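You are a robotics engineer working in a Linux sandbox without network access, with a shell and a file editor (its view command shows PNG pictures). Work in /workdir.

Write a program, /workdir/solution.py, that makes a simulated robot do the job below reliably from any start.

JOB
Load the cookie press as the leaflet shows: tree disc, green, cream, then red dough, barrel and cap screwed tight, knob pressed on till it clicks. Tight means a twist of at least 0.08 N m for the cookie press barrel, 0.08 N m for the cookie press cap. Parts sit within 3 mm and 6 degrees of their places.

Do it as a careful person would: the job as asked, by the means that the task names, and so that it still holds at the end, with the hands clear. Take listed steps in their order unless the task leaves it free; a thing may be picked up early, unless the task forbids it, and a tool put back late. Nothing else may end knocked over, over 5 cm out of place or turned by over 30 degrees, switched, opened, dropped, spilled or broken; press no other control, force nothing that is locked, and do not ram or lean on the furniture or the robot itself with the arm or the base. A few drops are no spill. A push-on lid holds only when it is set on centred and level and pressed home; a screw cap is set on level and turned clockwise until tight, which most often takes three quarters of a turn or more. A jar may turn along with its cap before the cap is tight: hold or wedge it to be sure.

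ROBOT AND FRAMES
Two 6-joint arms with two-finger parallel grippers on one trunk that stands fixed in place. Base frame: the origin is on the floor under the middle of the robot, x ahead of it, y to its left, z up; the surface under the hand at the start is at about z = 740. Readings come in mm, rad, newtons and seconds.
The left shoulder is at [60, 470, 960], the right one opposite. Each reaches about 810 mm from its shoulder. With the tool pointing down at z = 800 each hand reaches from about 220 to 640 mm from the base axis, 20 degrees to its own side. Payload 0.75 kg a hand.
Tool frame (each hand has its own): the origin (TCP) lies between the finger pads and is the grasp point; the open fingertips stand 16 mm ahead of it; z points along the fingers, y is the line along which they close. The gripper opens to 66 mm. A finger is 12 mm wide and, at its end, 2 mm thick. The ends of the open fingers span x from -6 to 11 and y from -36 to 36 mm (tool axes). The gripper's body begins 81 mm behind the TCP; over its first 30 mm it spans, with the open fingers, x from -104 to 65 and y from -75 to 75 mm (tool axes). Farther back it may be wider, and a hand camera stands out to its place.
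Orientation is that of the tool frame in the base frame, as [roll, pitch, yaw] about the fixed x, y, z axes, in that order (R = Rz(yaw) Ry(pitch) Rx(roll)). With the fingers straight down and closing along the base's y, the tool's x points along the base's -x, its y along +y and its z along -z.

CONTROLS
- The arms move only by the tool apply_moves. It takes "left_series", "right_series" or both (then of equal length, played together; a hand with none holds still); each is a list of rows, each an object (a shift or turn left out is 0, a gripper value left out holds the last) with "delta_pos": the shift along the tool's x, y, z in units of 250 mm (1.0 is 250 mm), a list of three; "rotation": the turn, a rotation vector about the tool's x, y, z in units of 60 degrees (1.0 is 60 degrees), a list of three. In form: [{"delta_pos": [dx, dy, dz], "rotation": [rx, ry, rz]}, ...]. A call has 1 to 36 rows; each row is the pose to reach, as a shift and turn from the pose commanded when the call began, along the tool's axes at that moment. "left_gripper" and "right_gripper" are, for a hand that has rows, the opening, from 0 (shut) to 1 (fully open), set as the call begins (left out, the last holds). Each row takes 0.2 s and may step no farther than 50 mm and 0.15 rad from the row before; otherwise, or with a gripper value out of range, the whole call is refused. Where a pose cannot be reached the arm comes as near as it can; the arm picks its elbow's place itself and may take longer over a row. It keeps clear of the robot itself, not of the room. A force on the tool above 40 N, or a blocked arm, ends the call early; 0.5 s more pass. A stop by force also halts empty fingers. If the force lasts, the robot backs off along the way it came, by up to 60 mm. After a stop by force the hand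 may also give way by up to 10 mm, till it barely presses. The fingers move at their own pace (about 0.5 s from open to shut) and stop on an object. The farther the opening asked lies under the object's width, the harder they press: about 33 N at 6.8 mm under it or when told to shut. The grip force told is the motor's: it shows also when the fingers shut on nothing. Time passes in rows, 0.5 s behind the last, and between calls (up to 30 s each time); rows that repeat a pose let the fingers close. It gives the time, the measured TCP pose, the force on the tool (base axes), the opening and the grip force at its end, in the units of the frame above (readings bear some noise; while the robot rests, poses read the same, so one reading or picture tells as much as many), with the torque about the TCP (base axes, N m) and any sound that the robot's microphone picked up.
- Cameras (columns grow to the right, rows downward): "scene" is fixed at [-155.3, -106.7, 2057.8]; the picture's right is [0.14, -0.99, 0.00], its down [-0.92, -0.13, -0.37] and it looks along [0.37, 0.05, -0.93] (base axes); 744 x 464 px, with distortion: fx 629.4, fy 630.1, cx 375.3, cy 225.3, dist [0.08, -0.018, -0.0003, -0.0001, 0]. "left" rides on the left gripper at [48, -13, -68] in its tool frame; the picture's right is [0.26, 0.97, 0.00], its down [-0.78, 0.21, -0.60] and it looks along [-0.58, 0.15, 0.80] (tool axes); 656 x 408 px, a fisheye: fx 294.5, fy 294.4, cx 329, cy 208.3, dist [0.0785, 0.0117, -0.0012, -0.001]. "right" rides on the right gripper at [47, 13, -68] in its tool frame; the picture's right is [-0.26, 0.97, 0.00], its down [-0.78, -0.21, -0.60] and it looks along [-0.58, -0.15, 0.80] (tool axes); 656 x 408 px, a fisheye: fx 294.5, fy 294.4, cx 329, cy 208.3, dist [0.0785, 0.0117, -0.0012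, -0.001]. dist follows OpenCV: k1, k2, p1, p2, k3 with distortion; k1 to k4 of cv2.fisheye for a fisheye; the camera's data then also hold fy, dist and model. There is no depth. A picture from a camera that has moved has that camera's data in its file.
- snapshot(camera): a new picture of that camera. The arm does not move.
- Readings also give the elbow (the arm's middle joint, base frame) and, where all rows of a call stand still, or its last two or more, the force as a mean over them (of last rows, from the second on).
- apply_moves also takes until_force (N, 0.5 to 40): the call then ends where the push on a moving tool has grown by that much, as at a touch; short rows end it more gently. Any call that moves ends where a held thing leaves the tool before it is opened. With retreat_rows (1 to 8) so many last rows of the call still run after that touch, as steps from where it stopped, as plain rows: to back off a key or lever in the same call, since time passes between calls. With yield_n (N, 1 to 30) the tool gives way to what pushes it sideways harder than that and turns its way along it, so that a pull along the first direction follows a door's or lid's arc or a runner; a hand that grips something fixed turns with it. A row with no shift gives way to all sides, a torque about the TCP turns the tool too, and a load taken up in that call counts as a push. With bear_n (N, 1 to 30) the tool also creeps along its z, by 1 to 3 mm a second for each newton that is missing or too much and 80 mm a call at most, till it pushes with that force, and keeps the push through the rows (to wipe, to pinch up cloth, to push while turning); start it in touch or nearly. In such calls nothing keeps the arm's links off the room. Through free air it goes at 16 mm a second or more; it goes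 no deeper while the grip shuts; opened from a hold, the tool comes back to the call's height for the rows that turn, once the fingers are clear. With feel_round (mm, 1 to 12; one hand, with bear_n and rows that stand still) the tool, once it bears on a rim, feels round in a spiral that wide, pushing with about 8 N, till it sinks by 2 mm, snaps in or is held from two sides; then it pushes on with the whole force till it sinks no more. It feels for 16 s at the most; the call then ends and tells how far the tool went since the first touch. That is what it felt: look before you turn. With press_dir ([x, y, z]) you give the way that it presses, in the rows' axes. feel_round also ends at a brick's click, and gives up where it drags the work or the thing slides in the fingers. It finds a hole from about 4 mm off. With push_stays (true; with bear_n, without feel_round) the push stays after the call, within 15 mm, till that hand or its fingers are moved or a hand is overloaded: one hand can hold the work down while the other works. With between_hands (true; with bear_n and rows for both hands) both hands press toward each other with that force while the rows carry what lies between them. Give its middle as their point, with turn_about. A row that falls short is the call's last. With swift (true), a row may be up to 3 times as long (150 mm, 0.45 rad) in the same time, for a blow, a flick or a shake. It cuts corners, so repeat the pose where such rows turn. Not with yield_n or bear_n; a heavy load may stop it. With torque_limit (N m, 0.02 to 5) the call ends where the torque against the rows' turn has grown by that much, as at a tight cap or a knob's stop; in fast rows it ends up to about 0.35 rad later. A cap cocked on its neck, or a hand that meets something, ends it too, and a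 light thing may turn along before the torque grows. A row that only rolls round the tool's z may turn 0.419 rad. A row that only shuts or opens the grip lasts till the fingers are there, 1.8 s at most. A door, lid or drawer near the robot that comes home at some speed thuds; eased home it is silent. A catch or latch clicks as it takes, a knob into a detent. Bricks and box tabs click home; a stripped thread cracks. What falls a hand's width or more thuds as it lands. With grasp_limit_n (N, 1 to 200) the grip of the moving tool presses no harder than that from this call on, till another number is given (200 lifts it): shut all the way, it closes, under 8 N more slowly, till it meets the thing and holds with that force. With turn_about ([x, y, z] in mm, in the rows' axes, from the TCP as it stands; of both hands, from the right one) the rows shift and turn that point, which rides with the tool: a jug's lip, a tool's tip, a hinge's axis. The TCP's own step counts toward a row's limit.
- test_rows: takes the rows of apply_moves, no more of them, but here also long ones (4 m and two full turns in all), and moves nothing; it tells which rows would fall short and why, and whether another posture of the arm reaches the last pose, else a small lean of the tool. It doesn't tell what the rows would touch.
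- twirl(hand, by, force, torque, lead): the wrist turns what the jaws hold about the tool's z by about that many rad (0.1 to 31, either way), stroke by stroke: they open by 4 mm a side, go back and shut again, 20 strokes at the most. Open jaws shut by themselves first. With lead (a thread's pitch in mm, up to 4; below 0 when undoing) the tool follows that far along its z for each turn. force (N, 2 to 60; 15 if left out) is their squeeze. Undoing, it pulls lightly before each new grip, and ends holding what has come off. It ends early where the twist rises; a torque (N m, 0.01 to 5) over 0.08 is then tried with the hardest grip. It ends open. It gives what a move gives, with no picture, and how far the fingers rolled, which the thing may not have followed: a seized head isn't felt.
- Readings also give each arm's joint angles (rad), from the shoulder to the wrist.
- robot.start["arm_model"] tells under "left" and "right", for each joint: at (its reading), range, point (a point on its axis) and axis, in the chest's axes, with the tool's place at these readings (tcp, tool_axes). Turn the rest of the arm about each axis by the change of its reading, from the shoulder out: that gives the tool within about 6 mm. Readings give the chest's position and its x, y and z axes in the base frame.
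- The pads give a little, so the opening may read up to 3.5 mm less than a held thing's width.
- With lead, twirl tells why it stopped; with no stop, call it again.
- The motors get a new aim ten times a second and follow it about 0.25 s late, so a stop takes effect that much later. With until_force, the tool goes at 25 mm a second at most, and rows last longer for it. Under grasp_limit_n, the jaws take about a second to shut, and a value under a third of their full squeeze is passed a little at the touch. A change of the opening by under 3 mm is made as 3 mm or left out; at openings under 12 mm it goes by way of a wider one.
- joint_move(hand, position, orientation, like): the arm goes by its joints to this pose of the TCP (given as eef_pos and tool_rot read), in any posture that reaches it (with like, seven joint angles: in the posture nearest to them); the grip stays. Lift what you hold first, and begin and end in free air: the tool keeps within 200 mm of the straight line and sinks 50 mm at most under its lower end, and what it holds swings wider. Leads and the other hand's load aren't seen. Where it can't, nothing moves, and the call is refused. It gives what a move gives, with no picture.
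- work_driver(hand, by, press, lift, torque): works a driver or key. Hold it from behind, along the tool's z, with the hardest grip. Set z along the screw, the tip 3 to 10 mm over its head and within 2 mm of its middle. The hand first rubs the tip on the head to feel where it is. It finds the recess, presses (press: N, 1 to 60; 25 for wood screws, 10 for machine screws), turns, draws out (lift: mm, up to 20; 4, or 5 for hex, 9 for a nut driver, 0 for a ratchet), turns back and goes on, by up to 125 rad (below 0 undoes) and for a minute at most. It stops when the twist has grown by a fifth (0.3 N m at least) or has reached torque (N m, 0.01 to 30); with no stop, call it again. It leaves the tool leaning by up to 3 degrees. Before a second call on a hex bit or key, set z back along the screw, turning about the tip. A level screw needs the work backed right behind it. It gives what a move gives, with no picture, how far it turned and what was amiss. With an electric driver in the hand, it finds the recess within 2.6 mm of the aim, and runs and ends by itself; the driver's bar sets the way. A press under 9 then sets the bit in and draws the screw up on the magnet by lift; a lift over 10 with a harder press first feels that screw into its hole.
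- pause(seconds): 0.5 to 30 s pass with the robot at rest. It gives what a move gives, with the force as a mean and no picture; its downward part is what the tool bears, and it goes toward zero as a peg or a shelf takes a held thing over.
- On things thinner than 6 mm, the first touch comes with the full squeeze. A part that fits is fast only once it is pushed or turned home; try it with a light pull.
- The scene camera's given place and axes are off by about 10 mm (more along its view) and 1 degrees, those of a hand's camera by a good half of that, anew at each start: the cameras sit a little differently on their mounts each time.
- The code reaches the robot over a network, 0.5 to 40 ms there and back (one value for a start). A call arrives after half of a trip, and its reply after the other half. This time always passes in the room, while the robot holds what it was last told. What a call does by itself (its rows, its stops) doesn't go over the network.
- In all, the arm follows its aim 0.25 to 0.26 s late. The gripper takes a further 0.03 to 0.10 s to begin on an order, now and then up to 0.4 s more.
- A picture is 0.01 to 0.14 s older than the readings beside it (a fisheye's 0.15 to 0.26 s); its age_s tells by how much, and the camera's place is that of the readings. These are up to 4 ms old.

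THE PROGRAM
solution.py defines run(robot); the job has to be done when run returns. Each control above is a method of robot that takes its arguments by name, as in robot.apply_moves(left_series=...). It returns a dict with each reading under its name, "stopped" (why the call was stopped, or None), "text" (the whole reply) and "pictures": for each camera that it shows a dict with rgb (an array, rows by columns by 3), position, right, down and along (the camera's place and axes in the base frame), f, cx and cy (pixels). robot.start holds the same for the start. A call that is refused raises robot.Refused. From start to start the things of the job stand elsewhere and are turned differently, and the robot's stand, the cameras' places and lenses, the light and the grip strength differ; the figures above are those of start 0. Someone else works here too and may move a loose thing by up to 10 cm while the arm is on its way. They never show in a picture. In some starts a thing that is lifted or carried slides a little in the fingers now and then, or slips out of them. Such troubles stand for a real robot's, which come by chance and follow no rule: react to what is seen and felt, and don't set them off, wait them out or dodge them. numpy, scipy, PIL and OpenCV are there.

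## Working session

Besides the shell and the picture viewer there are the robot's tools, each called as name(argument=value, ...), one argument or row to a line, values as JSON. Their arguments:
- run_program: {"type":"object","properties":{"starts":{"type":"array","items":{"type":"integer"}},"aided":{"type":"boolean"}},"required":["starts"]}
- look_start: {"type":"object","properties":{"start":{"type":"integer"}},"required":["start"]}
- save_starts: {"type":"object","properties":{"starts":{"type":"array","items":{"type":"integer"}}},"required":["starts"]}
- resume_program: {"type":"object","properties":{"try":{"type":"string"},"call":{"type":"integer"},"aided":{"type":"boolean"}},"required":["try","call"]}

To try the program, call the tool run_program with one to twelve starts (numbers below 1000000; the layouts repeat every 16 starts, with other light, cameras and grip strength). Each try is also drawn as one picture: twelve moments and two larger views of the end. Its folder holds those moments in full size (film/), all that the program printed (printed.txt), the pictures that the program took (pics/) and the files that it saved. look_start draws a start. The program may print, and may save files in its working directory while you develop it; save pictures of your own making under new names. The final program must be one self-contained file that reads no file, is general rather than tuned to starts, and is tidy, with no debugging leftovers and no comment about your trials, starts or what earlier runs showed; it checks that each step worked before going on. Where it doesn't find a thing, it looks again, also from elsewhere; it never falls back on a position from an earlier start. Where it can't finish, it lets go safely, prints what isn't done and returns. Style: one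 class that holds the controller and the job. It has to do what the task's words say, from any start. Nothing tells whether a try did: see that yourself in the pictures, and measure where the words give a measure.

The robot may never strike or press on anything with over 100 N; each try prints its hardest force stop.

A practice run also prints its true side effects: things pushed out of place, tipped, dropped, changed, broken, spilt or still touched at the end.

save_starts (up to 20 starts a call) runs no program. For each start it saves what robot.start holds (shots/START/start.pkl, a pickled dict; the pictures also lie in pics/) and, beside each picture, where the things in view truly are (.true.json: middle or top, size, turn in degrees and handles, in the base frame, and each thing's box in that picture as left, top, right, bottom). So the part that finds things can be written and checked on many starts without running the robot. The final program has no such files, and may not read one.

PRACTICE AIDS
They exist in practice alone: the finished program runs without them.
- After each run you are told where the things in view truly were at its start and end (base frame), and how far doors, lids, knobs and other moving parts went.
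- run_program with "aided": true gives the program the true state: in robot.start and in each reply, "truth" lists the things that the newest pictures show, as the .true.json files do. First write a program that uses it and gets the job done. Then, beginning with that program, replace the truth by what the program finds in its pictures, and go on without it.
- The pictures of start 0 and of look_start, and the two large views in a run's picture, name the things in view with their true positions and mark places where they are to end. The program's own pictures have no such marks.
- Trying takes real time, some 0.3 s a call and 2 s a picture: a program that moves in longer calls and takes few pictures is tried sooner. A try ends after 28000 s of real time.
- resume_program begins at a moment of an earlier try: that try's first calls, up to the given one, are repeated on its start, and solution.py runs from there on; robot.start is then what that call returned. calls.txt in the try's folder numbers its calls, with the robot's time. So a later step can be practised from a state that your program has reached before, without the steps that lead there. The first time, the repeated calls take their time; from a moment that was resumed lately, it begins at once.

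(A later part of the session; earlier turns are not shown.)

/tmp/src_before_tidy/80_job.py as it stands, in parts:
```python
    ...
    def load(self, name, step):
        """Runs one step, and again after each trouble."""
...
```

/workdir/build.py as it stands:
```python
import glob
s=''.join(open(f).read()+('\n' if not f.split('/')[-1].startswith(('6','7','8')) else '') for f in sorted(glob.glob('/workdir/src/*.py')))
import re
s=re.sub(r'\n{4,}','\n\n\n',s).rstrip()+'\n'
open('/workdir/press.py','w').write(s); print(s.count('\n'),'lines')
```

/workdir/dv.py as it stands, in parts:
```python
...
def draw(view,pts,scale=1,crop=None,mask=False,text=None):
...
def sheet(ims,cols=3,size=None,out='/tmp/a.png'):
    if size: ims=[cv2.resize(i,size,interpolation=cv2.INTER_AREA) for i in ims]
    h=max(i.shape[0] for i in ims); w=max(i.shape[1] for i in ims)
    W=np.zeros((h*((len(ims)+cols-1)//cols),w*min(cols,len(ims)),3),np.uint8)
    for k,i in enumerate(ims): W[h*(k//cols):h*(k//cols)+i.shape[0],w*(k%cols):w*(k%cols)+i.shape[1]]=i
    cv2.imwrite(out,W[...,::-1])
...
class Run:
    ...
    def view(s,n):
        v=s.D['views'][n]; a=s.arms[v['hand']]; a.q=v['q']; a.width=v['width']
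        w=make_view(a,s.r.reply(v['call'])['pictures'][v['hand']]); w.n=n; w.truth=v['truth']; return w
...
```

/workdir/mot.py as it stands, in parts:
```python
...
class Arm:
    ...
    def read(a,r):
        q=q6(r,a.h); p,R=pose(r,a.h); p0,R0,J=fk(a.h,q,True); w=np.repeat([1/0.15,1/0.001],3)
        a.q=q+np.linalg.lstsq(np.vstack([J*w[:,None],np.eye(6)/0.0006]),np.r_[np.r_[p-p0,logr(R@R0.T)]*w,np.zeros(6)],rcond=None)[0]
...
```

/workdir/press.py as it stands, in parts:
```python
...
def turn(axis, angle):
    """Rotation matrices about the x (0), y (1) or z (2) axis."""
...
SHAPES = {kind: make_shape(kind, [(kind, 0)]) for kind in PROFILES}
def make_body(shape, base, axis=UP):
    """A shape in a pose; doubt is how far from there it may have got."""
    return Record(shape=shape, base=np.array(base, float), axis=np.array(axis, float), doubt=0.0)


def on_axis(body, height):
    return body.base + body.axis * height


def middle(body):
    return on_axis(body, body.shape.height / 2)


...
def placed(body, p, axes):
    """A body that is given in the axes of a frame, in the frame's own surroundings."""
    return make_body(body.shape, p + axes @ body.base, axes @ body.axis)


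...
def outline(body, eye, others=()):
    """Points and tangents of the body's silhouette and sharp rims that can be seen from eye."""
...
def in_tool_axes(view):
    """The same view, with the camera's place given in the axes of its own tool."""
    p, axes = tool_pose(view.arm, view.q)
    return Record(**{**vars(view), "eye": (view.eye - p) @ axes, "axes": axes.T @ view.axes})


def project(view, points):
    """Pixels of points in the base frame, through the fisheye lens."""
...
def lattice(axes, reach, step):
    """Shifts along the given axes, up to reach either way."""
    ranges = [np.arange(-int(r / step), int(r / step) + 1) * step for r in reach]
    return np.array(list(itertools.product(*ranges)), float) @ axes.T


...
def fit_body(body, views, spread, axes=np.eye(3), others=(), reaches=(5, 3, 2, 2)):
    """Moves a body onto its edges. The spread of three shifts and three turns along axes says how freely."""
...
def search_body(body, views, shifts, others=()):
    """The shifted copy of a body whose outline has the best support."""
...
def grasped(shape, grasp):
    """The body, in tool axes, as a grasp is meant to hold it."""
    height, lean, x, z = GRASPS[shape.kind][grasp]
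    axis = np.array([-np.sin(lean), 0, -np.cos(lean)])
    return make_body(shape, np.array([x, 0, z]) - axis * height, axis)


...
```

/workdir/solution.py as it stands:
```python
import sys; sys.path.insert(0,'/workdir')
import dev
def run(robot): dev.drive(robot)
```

```bash
cd /workdir; cat > /tmp/t44.py <<'E'
from dv import *
import re
out=[]
for d in sorted(glob.glob('runs/04[5-9]_start*')+glob.glob('runs/05*_start*'))[int(sys.argv[1])::2]:
    try: L=open(d+'/log.txt').read().split('\n'); R=Run(d)
    except Exception: continue
    name=None
    for i,l in enumerate(L):
        m=re.search(r'> pick (\w+)',l)
        if m: name=m.group(1)
        m=re.search(r'= gauge (\w+) \[v(\d+),v(\d+)\].*lean *(-?[\d.]+) mid \[(.*?)\] m([\d.]+)',l)
        if m and name=='barrel':
            t=[re.search(r'truth in hand \[(.*?)\]',k) for k in L[i-4:i]]; t=[k for k in t if k]
            if not t: continue
            V=[in_tool_axes(R.view(int(m.group(k)))) for k in (2,3)]
            for v in V: v.image=v.image.astype('f2'); v.arm=None; v.truth=None
            out.append((d[5:],V,np.array(t[-1].group(1).split(),float),np.array(m.group(5).split(),float),float(m.group(4))))
pickle.dump(out,open('/tmp/t44_%s.pkl'%sys.argv[1],'wb'))
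E
(./py /tmp/t44.py 0 & ./py /tmp/t44.py 1; wait)
cat > /tmp/t45.py <<'E'
from dv import *
np.set_printoptions(precision=2,suppress=True)
O=pickle.load(open('/tmp/t44_0.pkl','rb'))+pickle.load(open('/tmp/t44_1.pkl','rb'))
ims=[]
for d,V,t,g,lean in O:
    if not (abs(g[2]-t[2])>4 or t[2]>64.5) or abs(lean)>4: continue
    for v in V: v.image=v.image.astype('f4')
    b0=grasped(SHAPES['barrel'],0); row=[]
    for dz in range(-6,20,2):
        b=make_body(b0.shape,b0.base+[0,0,dz],b0.axis)
        s=search_body(b,V,lattice(np.eye(3),(4,0,1),.5)); f=fit_body(s,V,(3,.3,1,.006,.06,.003),reaches=(4,3,2))
        row.append('%.0f:%.2f/%.2f'%(middle(f)[2],s.support,f.match))
    print(d,'true',t[2],'got',g[2],' '.join(row))
    if '144' in d or '111' in d:
        for z in (g[2],t[2]):
            b=make_body(b0.shape,b0.base+[g[0]-1,0,z-middle(b0)[2]],b0.axis); v=V[1]
            u=project(v,on_axis(b,40)[None])[0]; ims.append(draw(v,[outline(b,v.eye)[0]],2,(u[0],u[1]+10,240,240),text='%s z%.0f'%(d,z)))
sheet(ims,4)
E
./py /tmp/t45.py
```

```text
045_start70 true 66.4 got 65.6 53:0.39/0.36 55:0.40/0.38 59:0.41/0.42 61:0.43/0.39 62:0.44/0.43 64:0.45/0.45 65:0.46/0.49 66:0.44/0.47 69:0.43/0.45 69:0.43/0.44 72:0.42/0.44 77:0.41/0.43 77:0.42/0.43
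050_start106 true 65.9 got 65.2 53:0.32/0.43 55:0.32/0.40 59:0.32/0.39 60:0.33/0.40 61:0.33/0.42 65:0.37/0.44 66:0.41/0.50 66:0.41/0.50 68:0.40/0.49 69:0.39/0.49 71:0.36/0.45 74:0.35/0.46 77:0.38/0.48
053_start144 true 74.0 got 66.5 53:0.39/0.43 53:0.38/0.42 58:0.39/0.43 60:0.40/0.43 61:0.41/0.42 62:0.42/0.44 66:0.42/0.43 67:0.42/0.45 71:0.42/0.54 71:0.46/0.55 71:0.46/0.53 75:0.47/0.55 75:0.47/0.56
053_start152 true 65.0 got 67.1 54:0.35/0.44 56:0.36/0.46 56:0.36/0.46 59:0.36/0.45 62:0.37/0.47 64:0.41/0.51 64:0.42/0.50 67:0.42/0.51 67:0.43/0.52 67:0.40/0.51 70:0.38/0.49 75:0.40/0.47 75:0.40/0.47
050_start111 true 60.4 got 70.8 53:0.36/0.41 56:0.36/0.43 58:0.40/0.47 59:0.41/0.46 62:0.42/0.50 62:0.42/0.50 62:0.41/0.46 69:0.41/0.44 69:0.43/0.45 71:0.45/0.47 71:0.44/0.47 72:0.42/0.48 74:0.41/0.46
```

View /tmp/a.png

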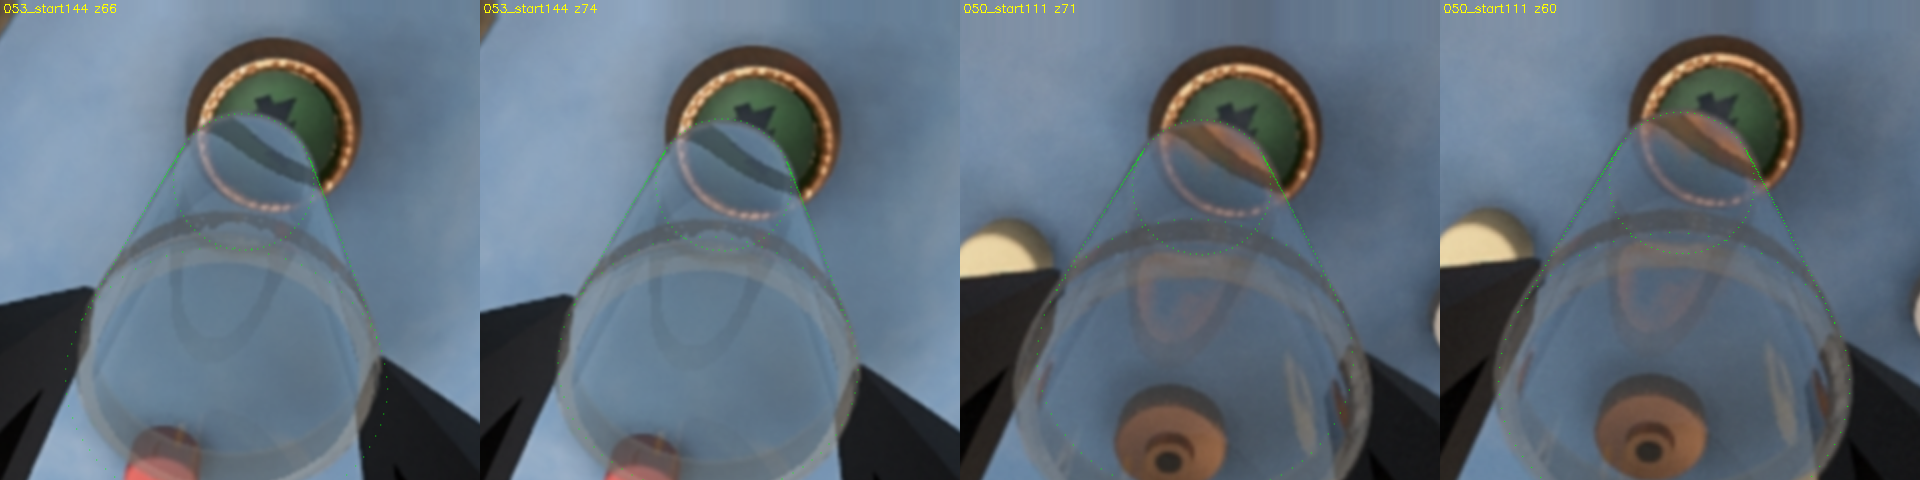

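```bash
cd /workdir; cat > /tmp/t46.py <<'E'
from dv import *
np.set_printoptions(precision=2,suppress=True)
O=pickle.load(open('/tmp/t44_%s.pkl'%sys.argv[1],'rb'))
out=[]
for d,views,t,g,lean in O:
    for v in views: v.image=v.image.astype('f4')
    b0=grasped(SHAPES['barrel'],0); pads=np.array([3.0,0,8]); found=[]
    for angle in np.arange(-4, 5) * 0.06:
        swung = placed(b0, pads - turn(1, angle) @ pads, turn(1, angle))
        body = search_body(swung, views, lattice(np.eye(3), (6, 0, 9), 0.6))
        found.append((body.support - 0.12 * abs(angle), body))
    body = max(found, key=lambda pair: pair[0])[1]
    fit=lambda b: fit_body(b, views, (3, 0.3, 3, 0.006, 0.06, 0.003), reaches=(5, 4, 3, 2))
    F=[fit(body)]
    for slide in (-12,-6,6,12):
        F.append(fit(search_body(make_body(body.shape,body.base+body.axis*slide,body.axis),views,lattice(np.eye(3),(3,0,3),0.6))))
    out.append((d,t,lean,[(middle(f),f.match,np.degrees(np.arctan2(-f.axis[0],-f.axis[2]))) for f in F]))
    for v in views: v.image=v.edges=None
pickle.dump(out,open('/tmp/t46_%s.pkl'%sys.argv[1],'wb'))
E
(./py /tmp/t46.py 0 & ./py /tmp/t46.py 1; wait)
cat > /tmp/t47.py <<'E'
from dv import *
np.set_printoptions(precision=2,suppress=True)
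O=pickle.load(open('/tmp/t46_0.pkl','rb'))+pickle.load(open('/tmp/t46_1.pkl','rb'))
O=[o for o in O if abs(o[2])<4]
for nm,pick in [('base',lambda F:F[0])]+[('pen%.3f bias%.2f'%(k,b),lambda F,k=k,b=b:max(F,key=lambda f:f[1]-k*abs(f[0][2]-58.5)+b*(f is F[0]))) for k in (0,.001,.002,.004) for b in (0,.01,.02)]:
    E=np.array([pick(F)[0]-t for d,t,l,F in O]); ln=np.array([pick(F)[2] for d,t,l,F in O])
    print(nm,'z med %.1f sd %.2f'%(np.median(E[:,2]),E[:,2].std()),'x sd %.2f lean sd %.2f'%(E[:,0].std(),ln.std()),[(O[i][0],round(E[i,2],1)) for i in np.where(abs(E[:,2])>4)[0]])
E
./py /tmp/t47.py
```

```text
base z med -0.0 sd 2.07 x sd 0.88 lean sd 0.45 [('052_start121', np.float64(11.5)), ('053_start144', np.float64(-6.7))]
pen0.000 bias0.00 z med -0.4 sd 4.60 x sd 0.90 lean sd 0.47 [('045_start76', np.float64(8.4)), ('046_start88', np.float64(-4.4)), ('049_start108', np.float64(9.4)), ('050_start110', np.float64(10.3)), ('050_start116', np.float64(12.2)), ('050_start118', np.float64(10.8)), ('051_start122', np.float64(11.1)), ('052_start121', np.float64(11.2)), ('052_start121', np.float64(11.5)), ('052_start137', np.float64(11.0)), ('052_start139', np.float64(10.4)), ('053_start150', np.float64(10.6)), ('045_start73', np.float64(12.1)), ('048_start96', np.float64(-7.8)), ('049_start101', np.float64(10.0)), ('049_start105', np.float64(11.0)), ('050_start115', np.float64(9.7)), ('050_start119', np.float64(-7.6)), ('051_start125', np.float64(-5.4)), ('052_start132', np.float64(11.0)), ('052_start140', np.float64(9.7)), ('052_start142', np.float64(10.5)), ('053_start147', np.float64(9.8)), ('053_start153', np.float64(12.1))]
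pen0.000 bias0.01 z med -0.5 sd 4.12 x sd 0.91 lean sd 0.48 [('045_start76', np.float64(8.4)), ('046_start88', np.float64(-4.4)), ('049_start108', np.float64(9.4)), ('050_start110', np.float64(10.3)), ('050_start116', np.float64(12.2)), ('050_start118', np.float64(10.8)), ('051_start122', np.float64(11.1)), ('052_start121', np.float64(11.2)), ('052_start121', np.float64(11.5)), ('052_start137', np.float64(11.0)), ('053_start150', np.float64(10.6)), ('049_start101', np.float64(10.0)), ('050_start115', np.float64(9.7)), ('050_start119', np.float64(-7.6)), ('052_start140', np.float64(9.7)), ('052_start142', np.float64(10.5)), ('053_start147', np.float64(9.8)), ('053_start153', np.float64(12.1))]
pen0.000 bias0.02 z med -0.4 sd 3.33 x sd 0.90 lean sd 0.47 [('046_start88', np.float64(-4.4)), ('049_start108', np.float64(9.4)), ('051_start122', np.float64(11.1)), ('052_start121', np.float64(11.5)), ('053_start150', np.float64(10.6)), ('049_start101', np.float64(10.0)), ('050_start115', np.float64(9.7)), ('052_start142', np.float64(10.5)), ('053_start147', np.float64(9.8)), ('053_start153', np.float64(12.1))]
pen0.001 bias0.00 z med -0.6 sd 3.89 x sd 0.91 lean sd 0.46 [('045_start76', np.float64(8.4)), ('046_start88', np.float64(-4.4)), ('049_start108', np.float64(9.4)), ('050_start116', np.float64(12.2)), ('051_start122', np.float64(11.1)), ('052_start121', np.float64(11.2)), ('052_start121', np.float64(11.5)), ('052_start137', np.float64(11.0)), ('053_start150', np.float64(10.6)), ('048_start96', np.float64(-7.8)), ('049_start101', np.float64(10.0)), ('050_start119', np.float64(-7.6)), ('051_start125', np.float64(-5.4)), ('052_start132', np.float64(11.0)), ('053_start147', np.float64(9.8)), ('053_start153', np.float64(12.1))]
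pen0.001 bias0.01 z med -0.6 sd 3.45 x sd 0.91 lean sd 0.48 [('046_start88', np.float64(-4.4)), ('049_start108', np.float64(9.4)), ('051_start122', np.float64(11.1)), ('052_start121', np.float64(11.2)), ('052_start121', np.float64(11.5)), ('052_start137', np.float64(11.0)), ('053_start150', np.float64(10.6)), ('049_start101', np.float64(10.0)), ('050_start119', np.float64(-7.6)), ('053_start147', np.float64(9.8)), ('053_start153', np.float64(12.1))]
pen0.001 bias0.02 z med -0.5 sd 2.95 x sd 0.90 lean sd 0.46 [('046_start88', np.float64(-4.4)), ('049_start108', np.float64(9.4)), ('051_start122', np.float64(11.1)), ('052_start121', np.float64(11.5)), ('049_start101', np.float64(10.0)), ('053_start147', np.float64(9.8)), ('053_start153', np.float64(12.1))]
pen0.002 bias0.00 z med -0.7 sd 3.43 x sd 0.91 lean sd 0.45 [('046_start88', np.float64(-4.4)), ('049_start108', np.float64(9.4)), ('051_start122', np.float64(11.1)), ('052_start121', np.float64(11.2)), ('052_start121', np.float64(11.5)), ('053_start150', np.float64(10.6)), ('048_start96', np.float64(-7.8)), ('049_start101', np.float64(10.0)), ('050_start119', np.float64(-7.6)), ('051_start125', np.float64(-5.4)), ('053_start147', np.float64(9.8)), ('053_start153', np.float64(12.1))]
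pen0.002 bias0.01 z med -0.6 sd 3.10 x sd 0.87 lean sd 0.44 [('046_start88', np.float64(-4.4)), ('049_start108', np.float64(9.4)), ('051_start122', np.float64(11.1)), ('052_start121', np.float64(11.5)), ('048_start96', np.float64(-7.8)), ('049_start101', np.float64(10.0)), ('050_start119', np.float64(-7.6)), ('053_start147', np.float64(9.8)), ('053_start153', np.float64(12.1))]
pen0.002 bias0.02 z med -0.5 sd 2.69 x sd 0.90 lean sd 0.45 [('046_start88', np.float64(-4.4)), ('051_start122', np.float64(11.1)), ('052_start121', np.float64(11.5)), ('053_start147', np.float64(9.8)), ('053_start153', np.float64(12.1))]
pen0.004 bias0.00 z med -0.7 sd 2.80 x sd 0.89 lean sd 0.44 [('046_start88', np.float64(-4.4)), ('051_start122', np.float64(11.1)), ('052_start121', np.float64(11.5)), ('048_start96', np.float64(-7.8)), ('049_start101', np.float64(10.0)), ('050_start119', np.float64(-7.6)), ('053_start147', np.float64(9.8)), ('053_start153', np.float64(4.0))]
pen0.004 bias0.01 z med -0.6 sd 2.56 x sd 0.88 lean sd 0.43 [('046_start88', np.float64(-4.4)), ('051_start122', np.float64(11.1)), ('052_start121', np.float64(11.5)), ('048_start96', np.float64(-7.8)), ('053_start147', np.float64(9.8)), ('053_start153', np.float64(4.0))]
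pen0.004 bias0.02 z med -0.6 sd 2.31 x sd 0.89 lean sd 0.45 [('051_start122', np.float64(11.1)), ('052_start121', np.float64(11.5)), ('053_start153', np.float64(4.0))]
```

```bash
cd /workdir; cat > /tmp/t47.py <<'E'
from dv import *
import re
np.set_printoptions(precision=2,suppress=True)
O=pickle.load(open('/tmp/t46_0.pkl','rb'))+pickle.load(open('/tmp/t46_1.pkl','rb'))
O=[o for o in O if abs(o[2])<4]
G=sorted([(max(f[1] for f in F[1:3])-F[0][1],d) for d,t,l,F in O])[::-1]; print([(round(float(g),3),d) for g,d in G[:6]])
S={}
for d in sorted(glob.glob('runs/04[5-9]_start*')+glob.glob('runs/05*_start*')):
    try: L=open(d+'/log.txt').read().split('\n')
    except Exception: continue
    name=None; inside=False
    for l in L:
        m=re.search(r'> fit_\w+ (\w+)',l)
        if m: name=m.group(1)
        m=re.search(r'= sink \w+ [\d.]+ [\d.]+ -> (-?[\d.]+)',l)
        if m and float(m.group(1))>3.5: S.setdefault(name,[]).append((float(m.group(1)),d[5:]))
for n,v in S.items(): print(n,len(v),'med',np.median([a for a,b in v]),sorted(v)[-4:])
E
./py /tmp/t47.py
```

```text
[(0.101, '053_start153'), (0.094, '053_start144'), (0.076, '051_start122'), (0.071, '051_start122'), (0.065, '053_start147'), (0.062, '045_start78')]
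barrel 80 med 5.4 [(8.52, '046_start86'), (8.59, '046_start86'), (10.66, '053_start151'), (11.03, '053_start144')]
cap 12 med 4.035 [(4.21, '049_start107'), (4.24, '049_start107'), (4.28, '050_start109'), (5.53, '053_start144')]
green 7 med 3.73 [(3.73, '049_start99'), (4.17, '046_start94'), (5.62, '050_start109'), (6.52, '052_start142')]
plunger 26 med 5.865 [(8.57, '049_start99'), (8.66, '049_start99'), (8.67, '049_start99'), (9.17, '049_start99')]
cream 6 med 4.27 [(4.19, '049_start99'), (4.35, '045_start77'), (4.43, '052_start139'), (4.86, '051_start125')]
red 4 med 4.375 [(3.8, '052_start137'), (3.96, '046_start87'), (4.79, '051_start125'), (5.99, '050_start118')]
knob 7 med 4.81 [(4.81, '050_start113'), (5.94, '046_start94'), (6.17, '046_start94'), (6.83, '051_start126')]
```

```bash
cd /workdir; grep -v "ease\|twist lag" runs/053_start151/log.txt | grep -B9 -A9 -e "-> 10.66" | cut -c1-150 | sed 's/  */ /g'
```

```text
 122 259.8 = refit barrel [v38] 4.00 -> [524.7 244.8 749.7] t0.0 m0.52 
 125 264.4 = grip left 0 200 w 44.2 z 871.5
 127 266.5 > present left [339.1 -5.2 778.3]
 129 270.7 truth in hand [-1.8 -0.5 60.2] tilt 179 w 44.1
 131 273.2 truth in hand [-1.6 0.1 60.4] tilt 178 w 44.1
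 131 273.2 = gauge left [v39,v40] [ 1.1 -1.2 121.5] lean0.5 mid [ 0.5 -0.7 59.1] m0.51
 131 273.2 = refit foot [v40] 10.00 -> [338. -3.4 749.9] t0.1 m0.69 
 131 273.2 = present -> . 
 131 273.2 > enter left [339.1 -5.2 778.3] .
 141 296.6 = sink left 772.30 0.00 -> 10.66 
 142 298.1 = sink left 790.30 0.00 -> -7.14 
 153 323.1 = sink left 772.30 0.00 -> -2.24 
 153 323.1 > take_hold left barrel
 153 323.1 > screw_down left
 154 324.2 = bear left 12 z 769.3 F [3.2, -7.6, 21.1]
 160 333.3 = grip left 66 w 66.0 z 887.9
 164 345.9 = grip left 0 w 45.0 z 889.5
 165 347.1 = bear left 12 z 767.5 F [4.5, -9.5, 19.7]
 171 358.7 = screw_down -> True 
```

```bash
cd /workdir; python3 build.py; cp press.py solution.py; python3 -m pyflakes solution.py 2>&1 | head; awk 'length>120' solution.py; grep -n "open(\|pickle\|truth\|import " solution.py; grep -n "#" solution.py | grep -v -e "-----" | cut -c1-140; grep -n "print(" solution.py; tail -12 solution.py
```

```text
1896 lines
python3.13: No module named pyflakes
6:import itertools
7:from types import SimpleNamespace as Record
9:import cv2
10:import numpy as np
11:from scipy.spatial.transform import Rotation
16:LEAFLET_BEHIND = 190.0  # the least distance from the board's middle to the foot of the leaning leaflet
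25:FRICTION = np.array([2.0, 10.5, 8.0, 3.0, 4.5, 4.0]) * 1e-3  # how far each joint trails its aim
26:STIFFNESS = np.array([43.0, 265.0, 227.0, 10.4, 37.1, 10.4])  # N m per rad
166:# Cross-sections as (radius, height, whether that corner shows as a line inside the silhouette).
180:GRID = 6  # cells per mm of a shape's cross-section
302:# One finger in tool axes, y counted from its pad: three sharp edges, and two hulls that cover it.
480:# Expected size of the errors: joint offsets, sag, shift of the shoulder, shift and turn of the camera.
569:# Each part's shape and its tint: log red/green, log blue/green and log green against the board's blue.
576:# The pale parts have to be told apart finely, while glare changes the yellow of the star disc a lot.
578:# The hue, as the first two entries of a tint, of what may be seen down the barrel.
580:OVER_WOOD = np.array([0.08, -0.12, -0.05])  # how the clear barrel's tint changes off the board
583:# Angles between a part's axis and the vertical at which it can rest, the likeliest first.
586:ASLANT = 0.5  # the angle of a short part that has tipped over the board's edge
767:# The hand as boxes in tool axes: x range, z range, how far each reaches beyond a pad, and whether it spans both sides.
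771:# The hand as spheres that keep off the robot itself: x, y, z, radius, and the share of the opening that adds to y.
774:# Grasps: a height on the part's axis, the tool's lean from that axis, and that point's x and z in tool axes.
775:# The first grasp of each kind is the one with which the part is fitted to the press.
787:# The width at which each kind is held, the squeeze, and the opening with which the hand comes and goes.
918:    # As a last resort the hand comes with a narrow opening, and nearer to the leaflet than is sure to be free.
969:# Survey views: the spot aimed at, from the board's middle (ahead, to the arm's own side); the tool's
970:# azimuth, tilt and roll; the camera's distance.
974:OUTLOOKS = [(25, 30), (-70, -40), (50, -45), (-35, 75)]  # shifts of those spots for later looks
976:# Height of each part's underside over the foot's, when it is fitted, and of the barrel's mouth.
981:TIGHT = 0.16  # N m, twice what is asked
983:# Where a part is tried after it has landed on a rim, in the tool's x and y.
1879:                print("Trouble in standing down: %s." % error)
1889:            print("The cookie press is loaded.")
1891:            print("Stopped, as %s. Not fitted: %s." % (error, ", ".join(steps)))
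            self.persist(self.survey)
            for name in list(steps):
                self.persist(steps[name], name)
                del steps[name]
            print("The cookie press is loaded.")
        except Exception as error:
            print("Stopped, as %s. Not fitted: %s." % (error, ", ".join(steps)))
        self.stand_down()


def run(robot):
    CookiePressLoader(robot).run()
```

run_program(
  starts=[154,155,156,157,158,159,160,161,162,163,164,165],
)

```text
start 154: the program ran to its end; ended at 1272 s after 664 calls; force stops 0; side effects: none; picture: runs/054_start154/film.png
truly, at the start (base frame, mm): cookie press foot middle [589.0, 210.0, 764.0], turned -155.0 degrees; tree disc middle [421.0, 383.0, 761.0], turned -48.0 degrees; chilled green dough middle [398.0, -252.0, 764.0], turned 13.0 degrees; chilled cream dough middle [339.0, -22.0, 764.0], turned -166.0 degrees; chilled red dough middle [455.0, -87.0, 764.0], turned 76.0 degrees; cookie press plunger middle [631.0, 67.0, 800.0], turned -158.0 degrees; cookie press barrel middle [639.0, 445.0, 772.0], turned 148.0 degrees; cookie press cap middle [559.0, -181.0, 763.0], turned -123.0 degrees; cookie press knob middle [573.0, 430.0, 764.0], turned 177.0 degrees; flower disc middle [423.0, 298.0, 761.0], turned -48.0 degrees; blue work board middle [498.0, 140.0, 750.0], turned -88.0 degrees; star disc middle [418.0, 468.0, 761.0], turned -48.0 degrees
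truly, at the end (base frame, mm): cookie press foot middle [376.0, -202.0, 764.0], turned 108.0 degrees; chilled green dough middle [378.0, -202.0, 778.0], turned -11.0 degrees; chilled cream dough middle [377.0, -203.0, 806.0], turned 178.0 degrees; chilled red dough middle [376.0, -203.0, 834.0], turned 166.0 degrees; cookie press plunger middle [376.0, -203.0, 898.0], turned 64.0 degrees; cookie press barrel middle [376.0, -202.0, 827.0], turned 89.0 degrees; cookie press cap middle [376.0, -202.0, 890.0], turned -103.0 degrees; cookie press knob middle [376.0, -203.0, 950.0], turned -64.0 degrees; star disc middle [419.0, 467.0, 761.0], turned -48.0 degrees; flower disc middle [423.0, 298.0, 761.0], turned -48.0 degrees
The cookie press is loaded.

start 155: the program ran to its end; ended at 984 s after 534 calls; force stops 0; side effects: none; picture: runs/054_start155/film.png
truly, at the start (base frame, mm): cookie press foot middle [333.0, 47.0, 764.0], turned 103.0 degrees; tree disc middle [285.0, 245.0, 761.0], turned -50.0 degrees; chilled green dough middle [344.0, -299.0, 764.0], turned -24.0 degrees; chilled cream dough middle [236.0, -2.0, 764.0], turned 25.0 degrees; chilled red dough middle [340.0, -90.0, 764.0], turned -118.0 degrees; cookie press plunger middle [419.0, -351.0, 800.0], turned 86.0 degrees; cookie press barrel middle [499.0, 69.0, 772.0], turned 160.0 degrees; cookie press cap middle [494.0, -77.0, 763.0], turned 118.0 degrees; cookie press knob middle [470.0, 356.0, 764.0], turned -177.0 degrees; flower disc middle [285.0, 160.0, 761.0], turned -50.0 degrees; blue work board middle [355.0, 0.0, 750.0], turned -90.0 degrees; star disc middle [285.0, 330.0, 761.0], turned -50.0 degrees; cookie press leaflet middle [662.0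, 54.0, 873.0], turned -87.0 degrees
truly, at the end (base frame, mm): cookie press foot middle [407.0, -174.0, 764.0], turned -41.0 degrees; chilled green dough middle [406.0, -175.0, 778.0], turned -3.0 degrees; chilled cream dough middle [407.0, -175.0, 806.0], turned -63.0 degrees; chilled red dough middle [406.0, -174.0, 834.0], turned 127.0 degrees; cookie press plunger middle [406.0, -175.0, 898.0], turned 12.0 degrees; cookie press barrel middle [407.0, -174.0, 827.0], turned 148.0 degrees; cookie press cap middle [407.0, -174.0, 890.0], turned -10.0 degrees; cookie press knob middle [406.0, -175.0, 950.0], turned 114.0 degrees; star disc middle [285.0, 330.0, 761.0], turned -50.0 degrees; flower disc middle [285.0, 160.0, 761.0], turned -50.0 degrees
The cookie press is loaded.

start 156: the program ran to its end; ended at 1228 s after 502 calls; force stops 0; side effects: none; picture: runs/054_start156/film.png
truly, at the start (base frame, mm): cookie press foot middle [340.0, -17.0, 764.0], turned 153.0 degrees; tree disc middle [285.0, 195.0, 761.0], turned -50.0 degrees; chilled green dough middle [377.0, -244.0, 764.0], turned -1.0 degrees; chilled cream dough middle [222.0, -334.0, 764.0], turned 57.0 degrees; chilled red dough middle [341.0, -409.0, 764.0], turned -5.0 degrees; cookie press plunger middle [480.0, -122.0, 800.0], turned 98.0 degrees; cookie press barrel middle [485.0, -20.0, 772.0], turned 67.0 degrees; cookie press cap middle [504.0, -388.0, 763.0], turned 93.0 degrees; cookie press knob middle [383.0, 274.0, 764.0], turned -50.0 degrees; flower disc middle [285.0, 110.0, 761.0], turned -50.0 degrees; blue work board middle [355.0, -50.0, 750.0], turned -90.0 degrees; star disc middle [285.0, 280.0, 761.0], turned -50.0 degrees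; cookie press leaflet middle [662.0, -56.0, 873.0], turned -86.0 degrees
truly, at the end (base frame, mm): cookie press foot middle [342.0, -13.0, 764.0], turned 142.0 degrees; tree disc middle [342.0, -12.0, 762.0], turned -45.0 degrees; chilled green dough middle [377.0, -244.0, 764.0], turned -1.0 degrees; chilled cream dough middle [222.0, -334.0, 764.0], turned 57.0 degrees; chilled red dough middle [341.0, -409.0, 764.0], turned -5.0 degrees; cookie press plunger middle [480.0, -122.0, 800.0], turned 98.0 degrees; cookie press barrel middle [380.0, -67.0, 789.0], turned 30.0 degrees; cookie press cap middle [504.0, -388.0, 763.0], turned 93.0 degrees; cookie press knob middle [383.0, 274.0, 764.0], turned -50.0 degrees; star disc middle [285.0, 280.0, 761.0], turned -50.0 degrees
Stopped, as a pose is out of reach. Not fitted: barrel, green, cream, red, plunger, cap, knob.

start 157: the program ran to its end; ended at 1143 s after 605 calls; force stops 0; side effects: none; picture: runs/054_start157/film.png
truly, at the start (base frame, mm): cookie press foot middle [362.0, 20.0, 764.0], turned 38.0 degrees; tree disc middle [328.0, 298.0, 761.0], turned -49.0 degrees; chilled green dough middle [267.0, -125.0, 764.0], turned 118.0 degrees; chilled cream dough middle [321.0, -330.0, 764.0], turned -13.0 degrees; chilled red dough middle [402.0, -355.0, 760.0], turned -40.0 degrees; cookie press plunger middle [466.0, 212.0, 800.0], turned 23.0 degrees; cookie press barrel middle [550.0, 98.0, 772.0], turned -24.0 degrees; cookie press cap middle [468.0, -252.0, 763.0], turned -83.0 degrees; cookie press knob middle [522.0, 378.0, 764.0], turned 144.0 degrees; flower disc middle [329.0, 213.0, 761.0], turned -49.0 degrees; blue work board middle [402.0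, 55.0, 750.0], turned -89.0 degrees; star disc middle [326.0, 383.0, 761.0], turned -49.0 degrees
truly, at the end (base frame, mm): cookie press foot middle [404.0, -129.0, 764.0], turned -29.0 degrees; chilled green dough middle [404.0, -129.0, 778.0], turned -16.0 degrees; chilled cream dough middle [405.0, -130.0, 806.0], turned -71.0 degrees; chilled red dough middle [404.0, -128.0, 834.0], turned -28.0 degrees; cookie press plunger middle [404.0, -130.0, 898.0], turned -48.0 degrees; cookie press barrel middle [404.0, -129.0, 827.0], turned 178.0 degrees; cookie press cap middle [404.0, -129.0, 890.0], turned -153.0 degrees; cookie press knob middle [404.0, -130.0, 950.0], turned 121.0 degrees; star disc middle [326.0, 383.0, 761.0], turned -49.0 degrees; flower disc middle [329.0, 213.0, 761.0], turned -49.0 degrees
The cookie press is loaded.

start 158: the program ran to its end; ended at 1073 s after 557 calls; force stops 0; side effects: none; picture: runs/054_start158/film.png
truly, at the start (base frame, mm): cookie press foot middle [401.0, -5.0, 764.0], turned 116.0 degrees; tree disc middle [381.0, 239.0, 761.0], turned -50.0 degrees; chilled green dough middle [479.0, -221.0, 764.0], turned -7.0 degrees; chilled cream dough middle [417.0, -180.0, 764.0], turned 37.0 degrees; chilled red dough middle [276.0, -167.0, 760.0], turned -117.0 degrees; cookie press plunger middle [602.0, 4.0, 800.0], turned 103.0 degrees; cookie press barrel middle [547.0, 242.0, 772.0], turned -136.0 degrees; cookie press cap middle [576.0, -315.0, 763.0], turned 51.0 degrees; cookie press knob middle [578.0, 332.0, 764.0], turned -71.0 degrees; flower disc middle [381.0, 154.0, 761.0], turned -50.0 degrees; blue work board middle [452.0, -6.0, 750.0], turned -90.0 degrees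; star disc middle [381.0, 324.0, 761.0], turned -50.0 degrees
truly, at the end (base frame, mm): cookie press foot middle [325.0, -63.0, 764.0], turned -109.0 degrees; chilled green dough middle [325.0, -64.0, 778.0], turned -66.0 degrees; chilled cream dough middle [326.0, -63.0, 806.0], turned -45.0 degrees; chilled red dough middle [325.0, -65.0, 834.0], turned -169.0 degrees; cookie press plunger middle [324.0, -63.0, 898.0], turned 98.0 degrees; cookie press barrel middle [325.0, -63.0, 827.0], turned 162.0 degrees; cookie press cap middle [325.0, -63.0, 890.0], turned 95.0 degrees; cookie press knob middle [324.0, -63.0, 950.0], turned -13.0 degrees; star disc middle [381.0, 324.0, 761.0], turned -50.0 degrees
The cookie press is loaded.

start 159: the program ran to its end; ended at 1186 s after 619 calls; force stops 0; side effects: none; picture: runs/054_start159/film.png
truly, at the start (base frame, mm): cookie press foot middle [394.0, 41.0, 764.0], turned 158.0 degrees; tree disc middle [335.0, 295.0, 761.0], turned -50.0 degrees; chilled green dough middle [283.0, 82.0, 764.0], turned 51.0 degrees; chilled cream dough middle [376.0, -65.0, 764.0], turned 6.0 degrees; chilled red dough middle [210.0, -142.0, 758.0], turned 89.0 degrees; cookie press plunger middle [517.0, 85.0, 800.0], turned -69.0 degrees; cookie press barrel middle [525.0, 206.0, 772.0], turned -156.0 degrees; cookie press cap middle [490.0, -67.0, 763.0], turned 88.0 degrees; cookie press knob middle [535.0, 360.0, 764.0], turned -174.0 degrees; blue work board middle [405.0, 50.0, 750.0], turned -90.0 degrees; flower disc middle [335.0, 210.0, 761.0], turned -50.0 degrees; star disc middle [335.0, 380.0, 761.0], turned -50.0 degrees; cookie press leaflet middle [719.0, 78.0, 873.0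], turned -85.0 degrees
truly, at the end (base frame, mm): cookie press foot middle [343.0, -219.0, 764.0], turned -58.0 degrees; chilled green dough middle [343.0, -218.0, 778.0], turned -154.0 degrees; chilled cream dough middle [343.0, -220.0, 806.0], turned -74.0 degrees; chilled red dough middle [343.0, -218.0, 834.0], turned 53.0 degrees; cookie press plunger middle [343.0, -219.0, 898.0], turned 159.0 degrees; cookie press barrel middle [343.0, -219.0, 827.0], turned -125.0 degrees; cookie press cap middle [343.0, -219.0, 890.0], turned -36.0 degrees; cookie press knob middle [343.0, -219.0, 950.0], turned 118.0 degrees; star disc middle [335.0, 380.0, 761.0], turned -50.0 degrees; flower disc middle [335.0, 210.0, 761.0], turned -50.0 degrees
The cookie press is loaded.

start 160: the program ran to its end; ended at 1256 s after 669 calls; force stops 0; side effects: none; picture: runs/054_start160/film.png
truly, at the start (base frame, mm): cookie press foot middle [456.0, 67.0, 764.0], turned 44.0 degrees; tree disc middle [284.0, 237.0, 761.0], turned -50.0 degrees; chilled green dough middle [286.0, -287.0, 764.0], turned 69.0 degrees; chilled cream dough middle [223.0, -379.0, 764.0], turned 76.0 degrees; chilled red dough middle [367.0, -135.0, 764.0], turned -33.0 degrees; cookie press plunger middle [502.0, -222.0, 800.0], turned -163.0 degrees; cookie press barrel middle [499.0, 208.0, 772.0], turned 123.0 degrees; cookie press cap middle [447.0, -355.0, 763.0], turned 107.0 degrees; cookie press knob middle [405.0, 321.0, 764.0], turned -21.0 degrees; flower disc middle [285.0, 152.0, 761.0], turned -50.0 degrees; star disc middle [283.0, 322.0, 761.0], turned -50.0 degrees; blue work board middle [356.0, -7.0, 750.0], turned -90.0 degrees; cookie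 press leaflet middle [685.0, 18.0, 873.0], turned -89.0 degrees
truly, at the end (base frame, mm): cookie press foot middle [292.0, -49.0, 764.0], turned -97.0 degrees; chilled green dough middle [293.0, -50.0, 778.0], turned 3.0 degrees; chilled cream dough middle [291.0, -50.0, 806.0], turned 9.0 degrees; chilled red dough middle [292.0, -51.0, 834.0], turned -116.0 degrees; cookie press plunger middle [292.0, -50.0, 898.0], turned 129.0 degrees; cookie press barrel middle [292.0, -49.0, 827.0], turned 11.0 degrees; cookie press cap middle [292.0, -49.0, 890.0], turned 69.0 degrees; cookie press knob middle [292.0, -50.0, 950.0], turned 34.0 degrees; star disc middle [283.0, 322.0, 761.0], turned -50.0 degrees; flower disc middle [285.0, 152.0, 761.0], turned -50.0 degrees
The cookie press is loaded.

start 161: the program ran to its end; ended at 1035 s after 541 calls; force stops 0; side effects: none; picture: runs/054_start161/film.png
truly, at the start (base frame, mm): cookie press foot middle [541.0, -127.0, 764.0], turned -162.0 degrees; tree disc middle [385.0, 145.0, 761.0], turned -50.0 degrees; chilled green dough middle [489.0, -477.0, 764.0], turned 46.0 degrees; chilled cream dough middle [448.0, -218.0, 764.0], turned 7.0 degrees; chilled red dough middle [362.0, -213.0, 764.0], turned -130.0 degrees; cookie press plunger middle [511.0, -226.0, 800.0], turned 125.0 degrees; cookie press barrel middle [579.0, 38.0, 772.0], turned -143.0 degrees; cookie press cap middle [552.0, -341.0, 763.0], turned 77.0 degrees; cookie press knob middle [577.0, 189.0, 764.0], turned 23.0 degrees; flower disc middle [385.0, 60.0, 761.0], turned -50.0 degrees; star disc middle [385.0, 230.0, 761.0], turned -50.0 degrees; blue work board middle [455.0, -100.0, 750.0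], turned -90.0 degrees
truly, at the end (base frame, mm): cookie press foot middle [330.0, -102.0, 764.0], turned -10.0 degrees; chilled green dough middle [331.0, -101.0, 778.0], turned -16.0 degrees; chilled cream dough middle [330.0, -102.0, 806.0], turned -39.0 degrees; chilled red dough middle [332.0, -103.0, 834.0], turned -106.0 degrees; cookie press plunger middle [330.0, -102.0, 898.0], turned 62.0 degrees; cookie press barrel middle [330.0, -102.0, 827.0], turned -107.0 degrees; cookie press cap middle [330.0, -102.0, 890.0], turned -114.0 degrees; cookie press knob middle [330.0, -102.0, 950.0], turned -169.0 degrees; star disc middle [385.0, 230.0, 761.0], turned -50.0 degrees
The cookie press is loaded.

start 162: the program ran to its end; ended at 1003 s after 529 calls; force stops 0; side effects: none; picture: runs/054_start162/film.png
truly, at the start (base frame, mm): cookie press foot middle [488.0, 27.0, 764.0], turned -141.0 degrees; tree disc middle [330.0, 312.0, 761.0], turned -50.0 degrees; chilled green dough middle [430.0, -345.0, 760.0], turned -175.0 degrees; chilled cream dough middle [433.0, -201.0, 764.0], turned -13.0 degrees; chilled red dough middle [239.0, -252.0, 764.0], turned -160.0 degrees; cookie press plunger middle [513.0, 231.0, 800.0], turned -108.0 degrees; cookie press barrel middle [534.0, 161.0, 772.0], turned -122.0 degrees; cookie press cap middle [540.0, -262.0, 763.0], turned -151.0 degrees; cookie press knob middle [402.0, 398.0, 764.0], turned 15.0 degrees; flower disc middle [330.0, 227.0, 761.0], turned -50.0 degrees; blue work board middle [400.0, 67.0, 750.0], turned -90.0 degrees; star disc middle [330.0, 397.0, 761.0], turned -50.0 degrees
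truly, at the end (base frame, mm): cookie press foot middle [284.0, -85.0, 764.0], turned 176.0 degrees; chilled green dough middle [284.0, -86.0, 778.0], turned -141.0 degrees; chilled cream dough middle [283.0, -86.0, 806.0], turned -63.0 degrees; chilled red dough middle [285.0, -87.0, 834.0], turned 143.0 degrees; cookie press plunger middle [284.0, -86.0, 898.0], turned -84.0 degrees; cookie press barrel middle [284.0, -85.0, 827.0], turned 35.0 degrees; cookie press cap middle [284.0, -85.0, 890.0], turned -87.0 degrees; cookie press knob middle [284.0, -86.0, 950.0], turned -116.0 degrees; star disc middle [330.0, 397.0, 761.0], turned -50.0 degrees; flower disc middle [330.0, 227.0, 761.0], turned -50.0 degrees
The cookie press is loaded.

start 163: the program ran to its end; ended at 954 s after 515 calls; force stops 0; side effects: none; picture: runs/054_start163/film.png
truly, at the start (base frame, mm): cookie press foot middle [359.0, 119.0, 764.0], turned 10.0 degrees; tree disc middle [385.0, 345.0, 761.0], turned -50.0 degrees; chilled green dough middle [550.0, -268.0, 764.0], turned -81.0 degrees; chilled cream dough middle [439.0, -207.0, 764.0], turned 99.0 degrees; chilled red dough middle [419.0, -46.0, 764.0], turned -64.0 degrees; cookie press plunger middle [573.0, 20.0, 800.0], turned -17.0 degrees; cookie press barrel middle [599.0, 142.0, 772.0], turned -145.0 degrees; cookie press cap middle [575.0, -50.0, 763.0], turned -91.0 degrees; cookie press knob middle [556.0, 465.0, 764.0], turned 106.0 degrees; flower disc middle [385.0, 260.0, 761.0], turned -50.0 degrees; star disc middle [385.0, 430.0, 761.0], turned -50.0 degrees; blue work board middle [455.0, 100.0, 750.0], turned -90.0 degrees
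truly, at the end (base frame, mm): cookie press foot middle [334.0, -183.0, 764.0], turned 38.0 degrees; chilled green dough middle [335.0, -183.0, 778.0], turned 51.0 degrees; chilled cream dough middle [334.0, -184.0, 806.0], turned 6.0 degrees; chilled red dough middle [335.0, -184.0, 834.0], turned 8.0 degrees; cookie press plunger middle [334.0, -184.0, 898.0], turned -111.0 degrees; cookie press barrel middle [334.0, -183.0, 827.0], turned 110.0 degrees; cookie press cap middle [334.0, -183.0, 890.0], turned -141.0 degrees; cookie press knob middle [334.0, -184.0, 950.0], turned 63.0 degrees; star disc middle [385.0, 430.0, 761.0], turned -50.0 degrees; flower disc middle [385.0, 260.0, 761.0], turned -50.0 degrees
The cookie press is loaded.

start 164: the program ran to its end; ended at 1009 s after 549 calls; force stops 0; side effects: none; picture: runs/054_start164/film.png
truly, at the start (base frame, mm): cookie press foot middle [427.0, -113.0, 764.0], turned -41.0 degrees; tree disc middle [384.0, 161.0, 761.0], turned -51.0 degrees; chilled green dough middle [305.0, -104.0, 764.0], turned -150.0 degrees; chilled cream dough middle [442.0, -358.0, 764.0], turned 119.0 degrees; chilled red dough middle [460.0, -294.0, 764.0], turned 37.0 degrees; cookie press plunger middle [532.0, -282.0, 800.0], turned -106.0 degrees; cookie press barrel middle [507.0, 120.0, 772.0], turned -95.0 degrees; cookie press cap middle [575.0, -126.0, 763.0], turned -81.0 degrees; cookie press knob middle [544.0, 256.0, 764.0], turned -41.0 degrees; flower disc middle [383.0, 76.0, 761.0], turned -51.0 degrees; star disc middle [386.0, 246.0, 761.0], turned -51.0 degrees; blue work board middle [451.0, -85.0, 750.0], turned -91.0 degrees
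truly, at the end (base frame, mm): cookie press foot middle [328.0, -239.0, 764.0], turned -157.0 degrees; chilled green dough middle [328.0, -238.0, 778.0], turned 141.0 degrees; chilled cream dough middle [328.0, -237.0, 806.0], turned -54.0 degrees; chilled red dough middle [329.0, -239.0, 834.0], turned -20.0 degrees; cookie press plunger middle [327.0, -239.0, 898.0], turned -180.0 degrees; cookie press barrel middle [328.0, -239.0, 827.0], turned -106.0 degrees; cookie press cap middle [328.0, -239.0, 890.0], turned 180.0 degrees; cookie press knob middle [327.0, -239.0, 950.0], turned -67.0 degrees; star disc middle [385.0, 246.0, 761.0], turned -51.0 degrees
The cookie press is loaded.

start 165: the program ran to its end; ended at 1018 s after 551 calls; force stops 0; side effects: none; picture: runs/054_start165/film.png
truly, at the start (base frame, mm): cookie press foot middle [575.0, 32.0, 764.0], turned -140.0 degrees; tree disc middle [432.0, 208.0, 761.0], turned -52.0 degrees; chilled green dough middle [378.0, -116.0, 764.0], turned 22.0 degrees; chilled cream dough middle [447.0, -387.0, 764.0], turned 101.0 degrees; chilled red dough middle [509.0, -166.0, 764.0], turned -62.0 degrees; cookie press plunger middle [613.0, -213.0, 800.0], turned -110.0 degrees; cookie press barrel middle [576.0, 136.0, 772.0], turned -136.0 degrees; cookie press cap middle [570.0, -290.0, 763.0], turned 92.0 degrees; cookie press knob middle [565.0, 298.0, 764.0], turned -178.0 degrees; blue work board middle [496.0, -39.0, 750.0], turned -92.0 degrees; flower disc middle [430.0, 123.0, 761.0], turned -52.0 degrees; star disc middle [435.0, 293.0, 761.0], turned -52.0 degrees
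truly, at the end (base frame, mm): cookie press foot middle [364.0, -216.0, 764.0], turned -60.0 degrees; chilled green dough middle [363.0, -217.0, 778.0], turned -49.0 degrees; chilled cream dough middle [363.0, -215.0, 806.0], turned 30.0 degrees; chilled red dough middle [364.0, -217.0, 834.0], turned -48.0 degrees; cookie press plunger middle [364.0, -217.0, 898.0], turned -126.0 degrees; cookie press barrel middle [364.0, -216.0, 827.0], turned 4.0 degrees; cookie press cap middle [364.0, -216.0, 890.0], turned -156.0 degrees; cookie press knob middle [364.0, -217.0, 950.0], turned 136.0 degrees; star disc middle [434.0, 293.0, 761.0], turned -52.0 degrees
The cookie press is loaded.
```

```bash
cd /workdir; ls runs/054_start156; cat runs/054_start156/printed.txt; ls runs/054_start156/pics | wc -l; cmp press.py solution.py && echo same
```

```text
calls.txt
film
film.png
pics
printed.txt
solution.py
Stopped, as a pose is out of reach. Not fitted: barrel, green, cream, red, plunger, cap, knob.
328
same
```

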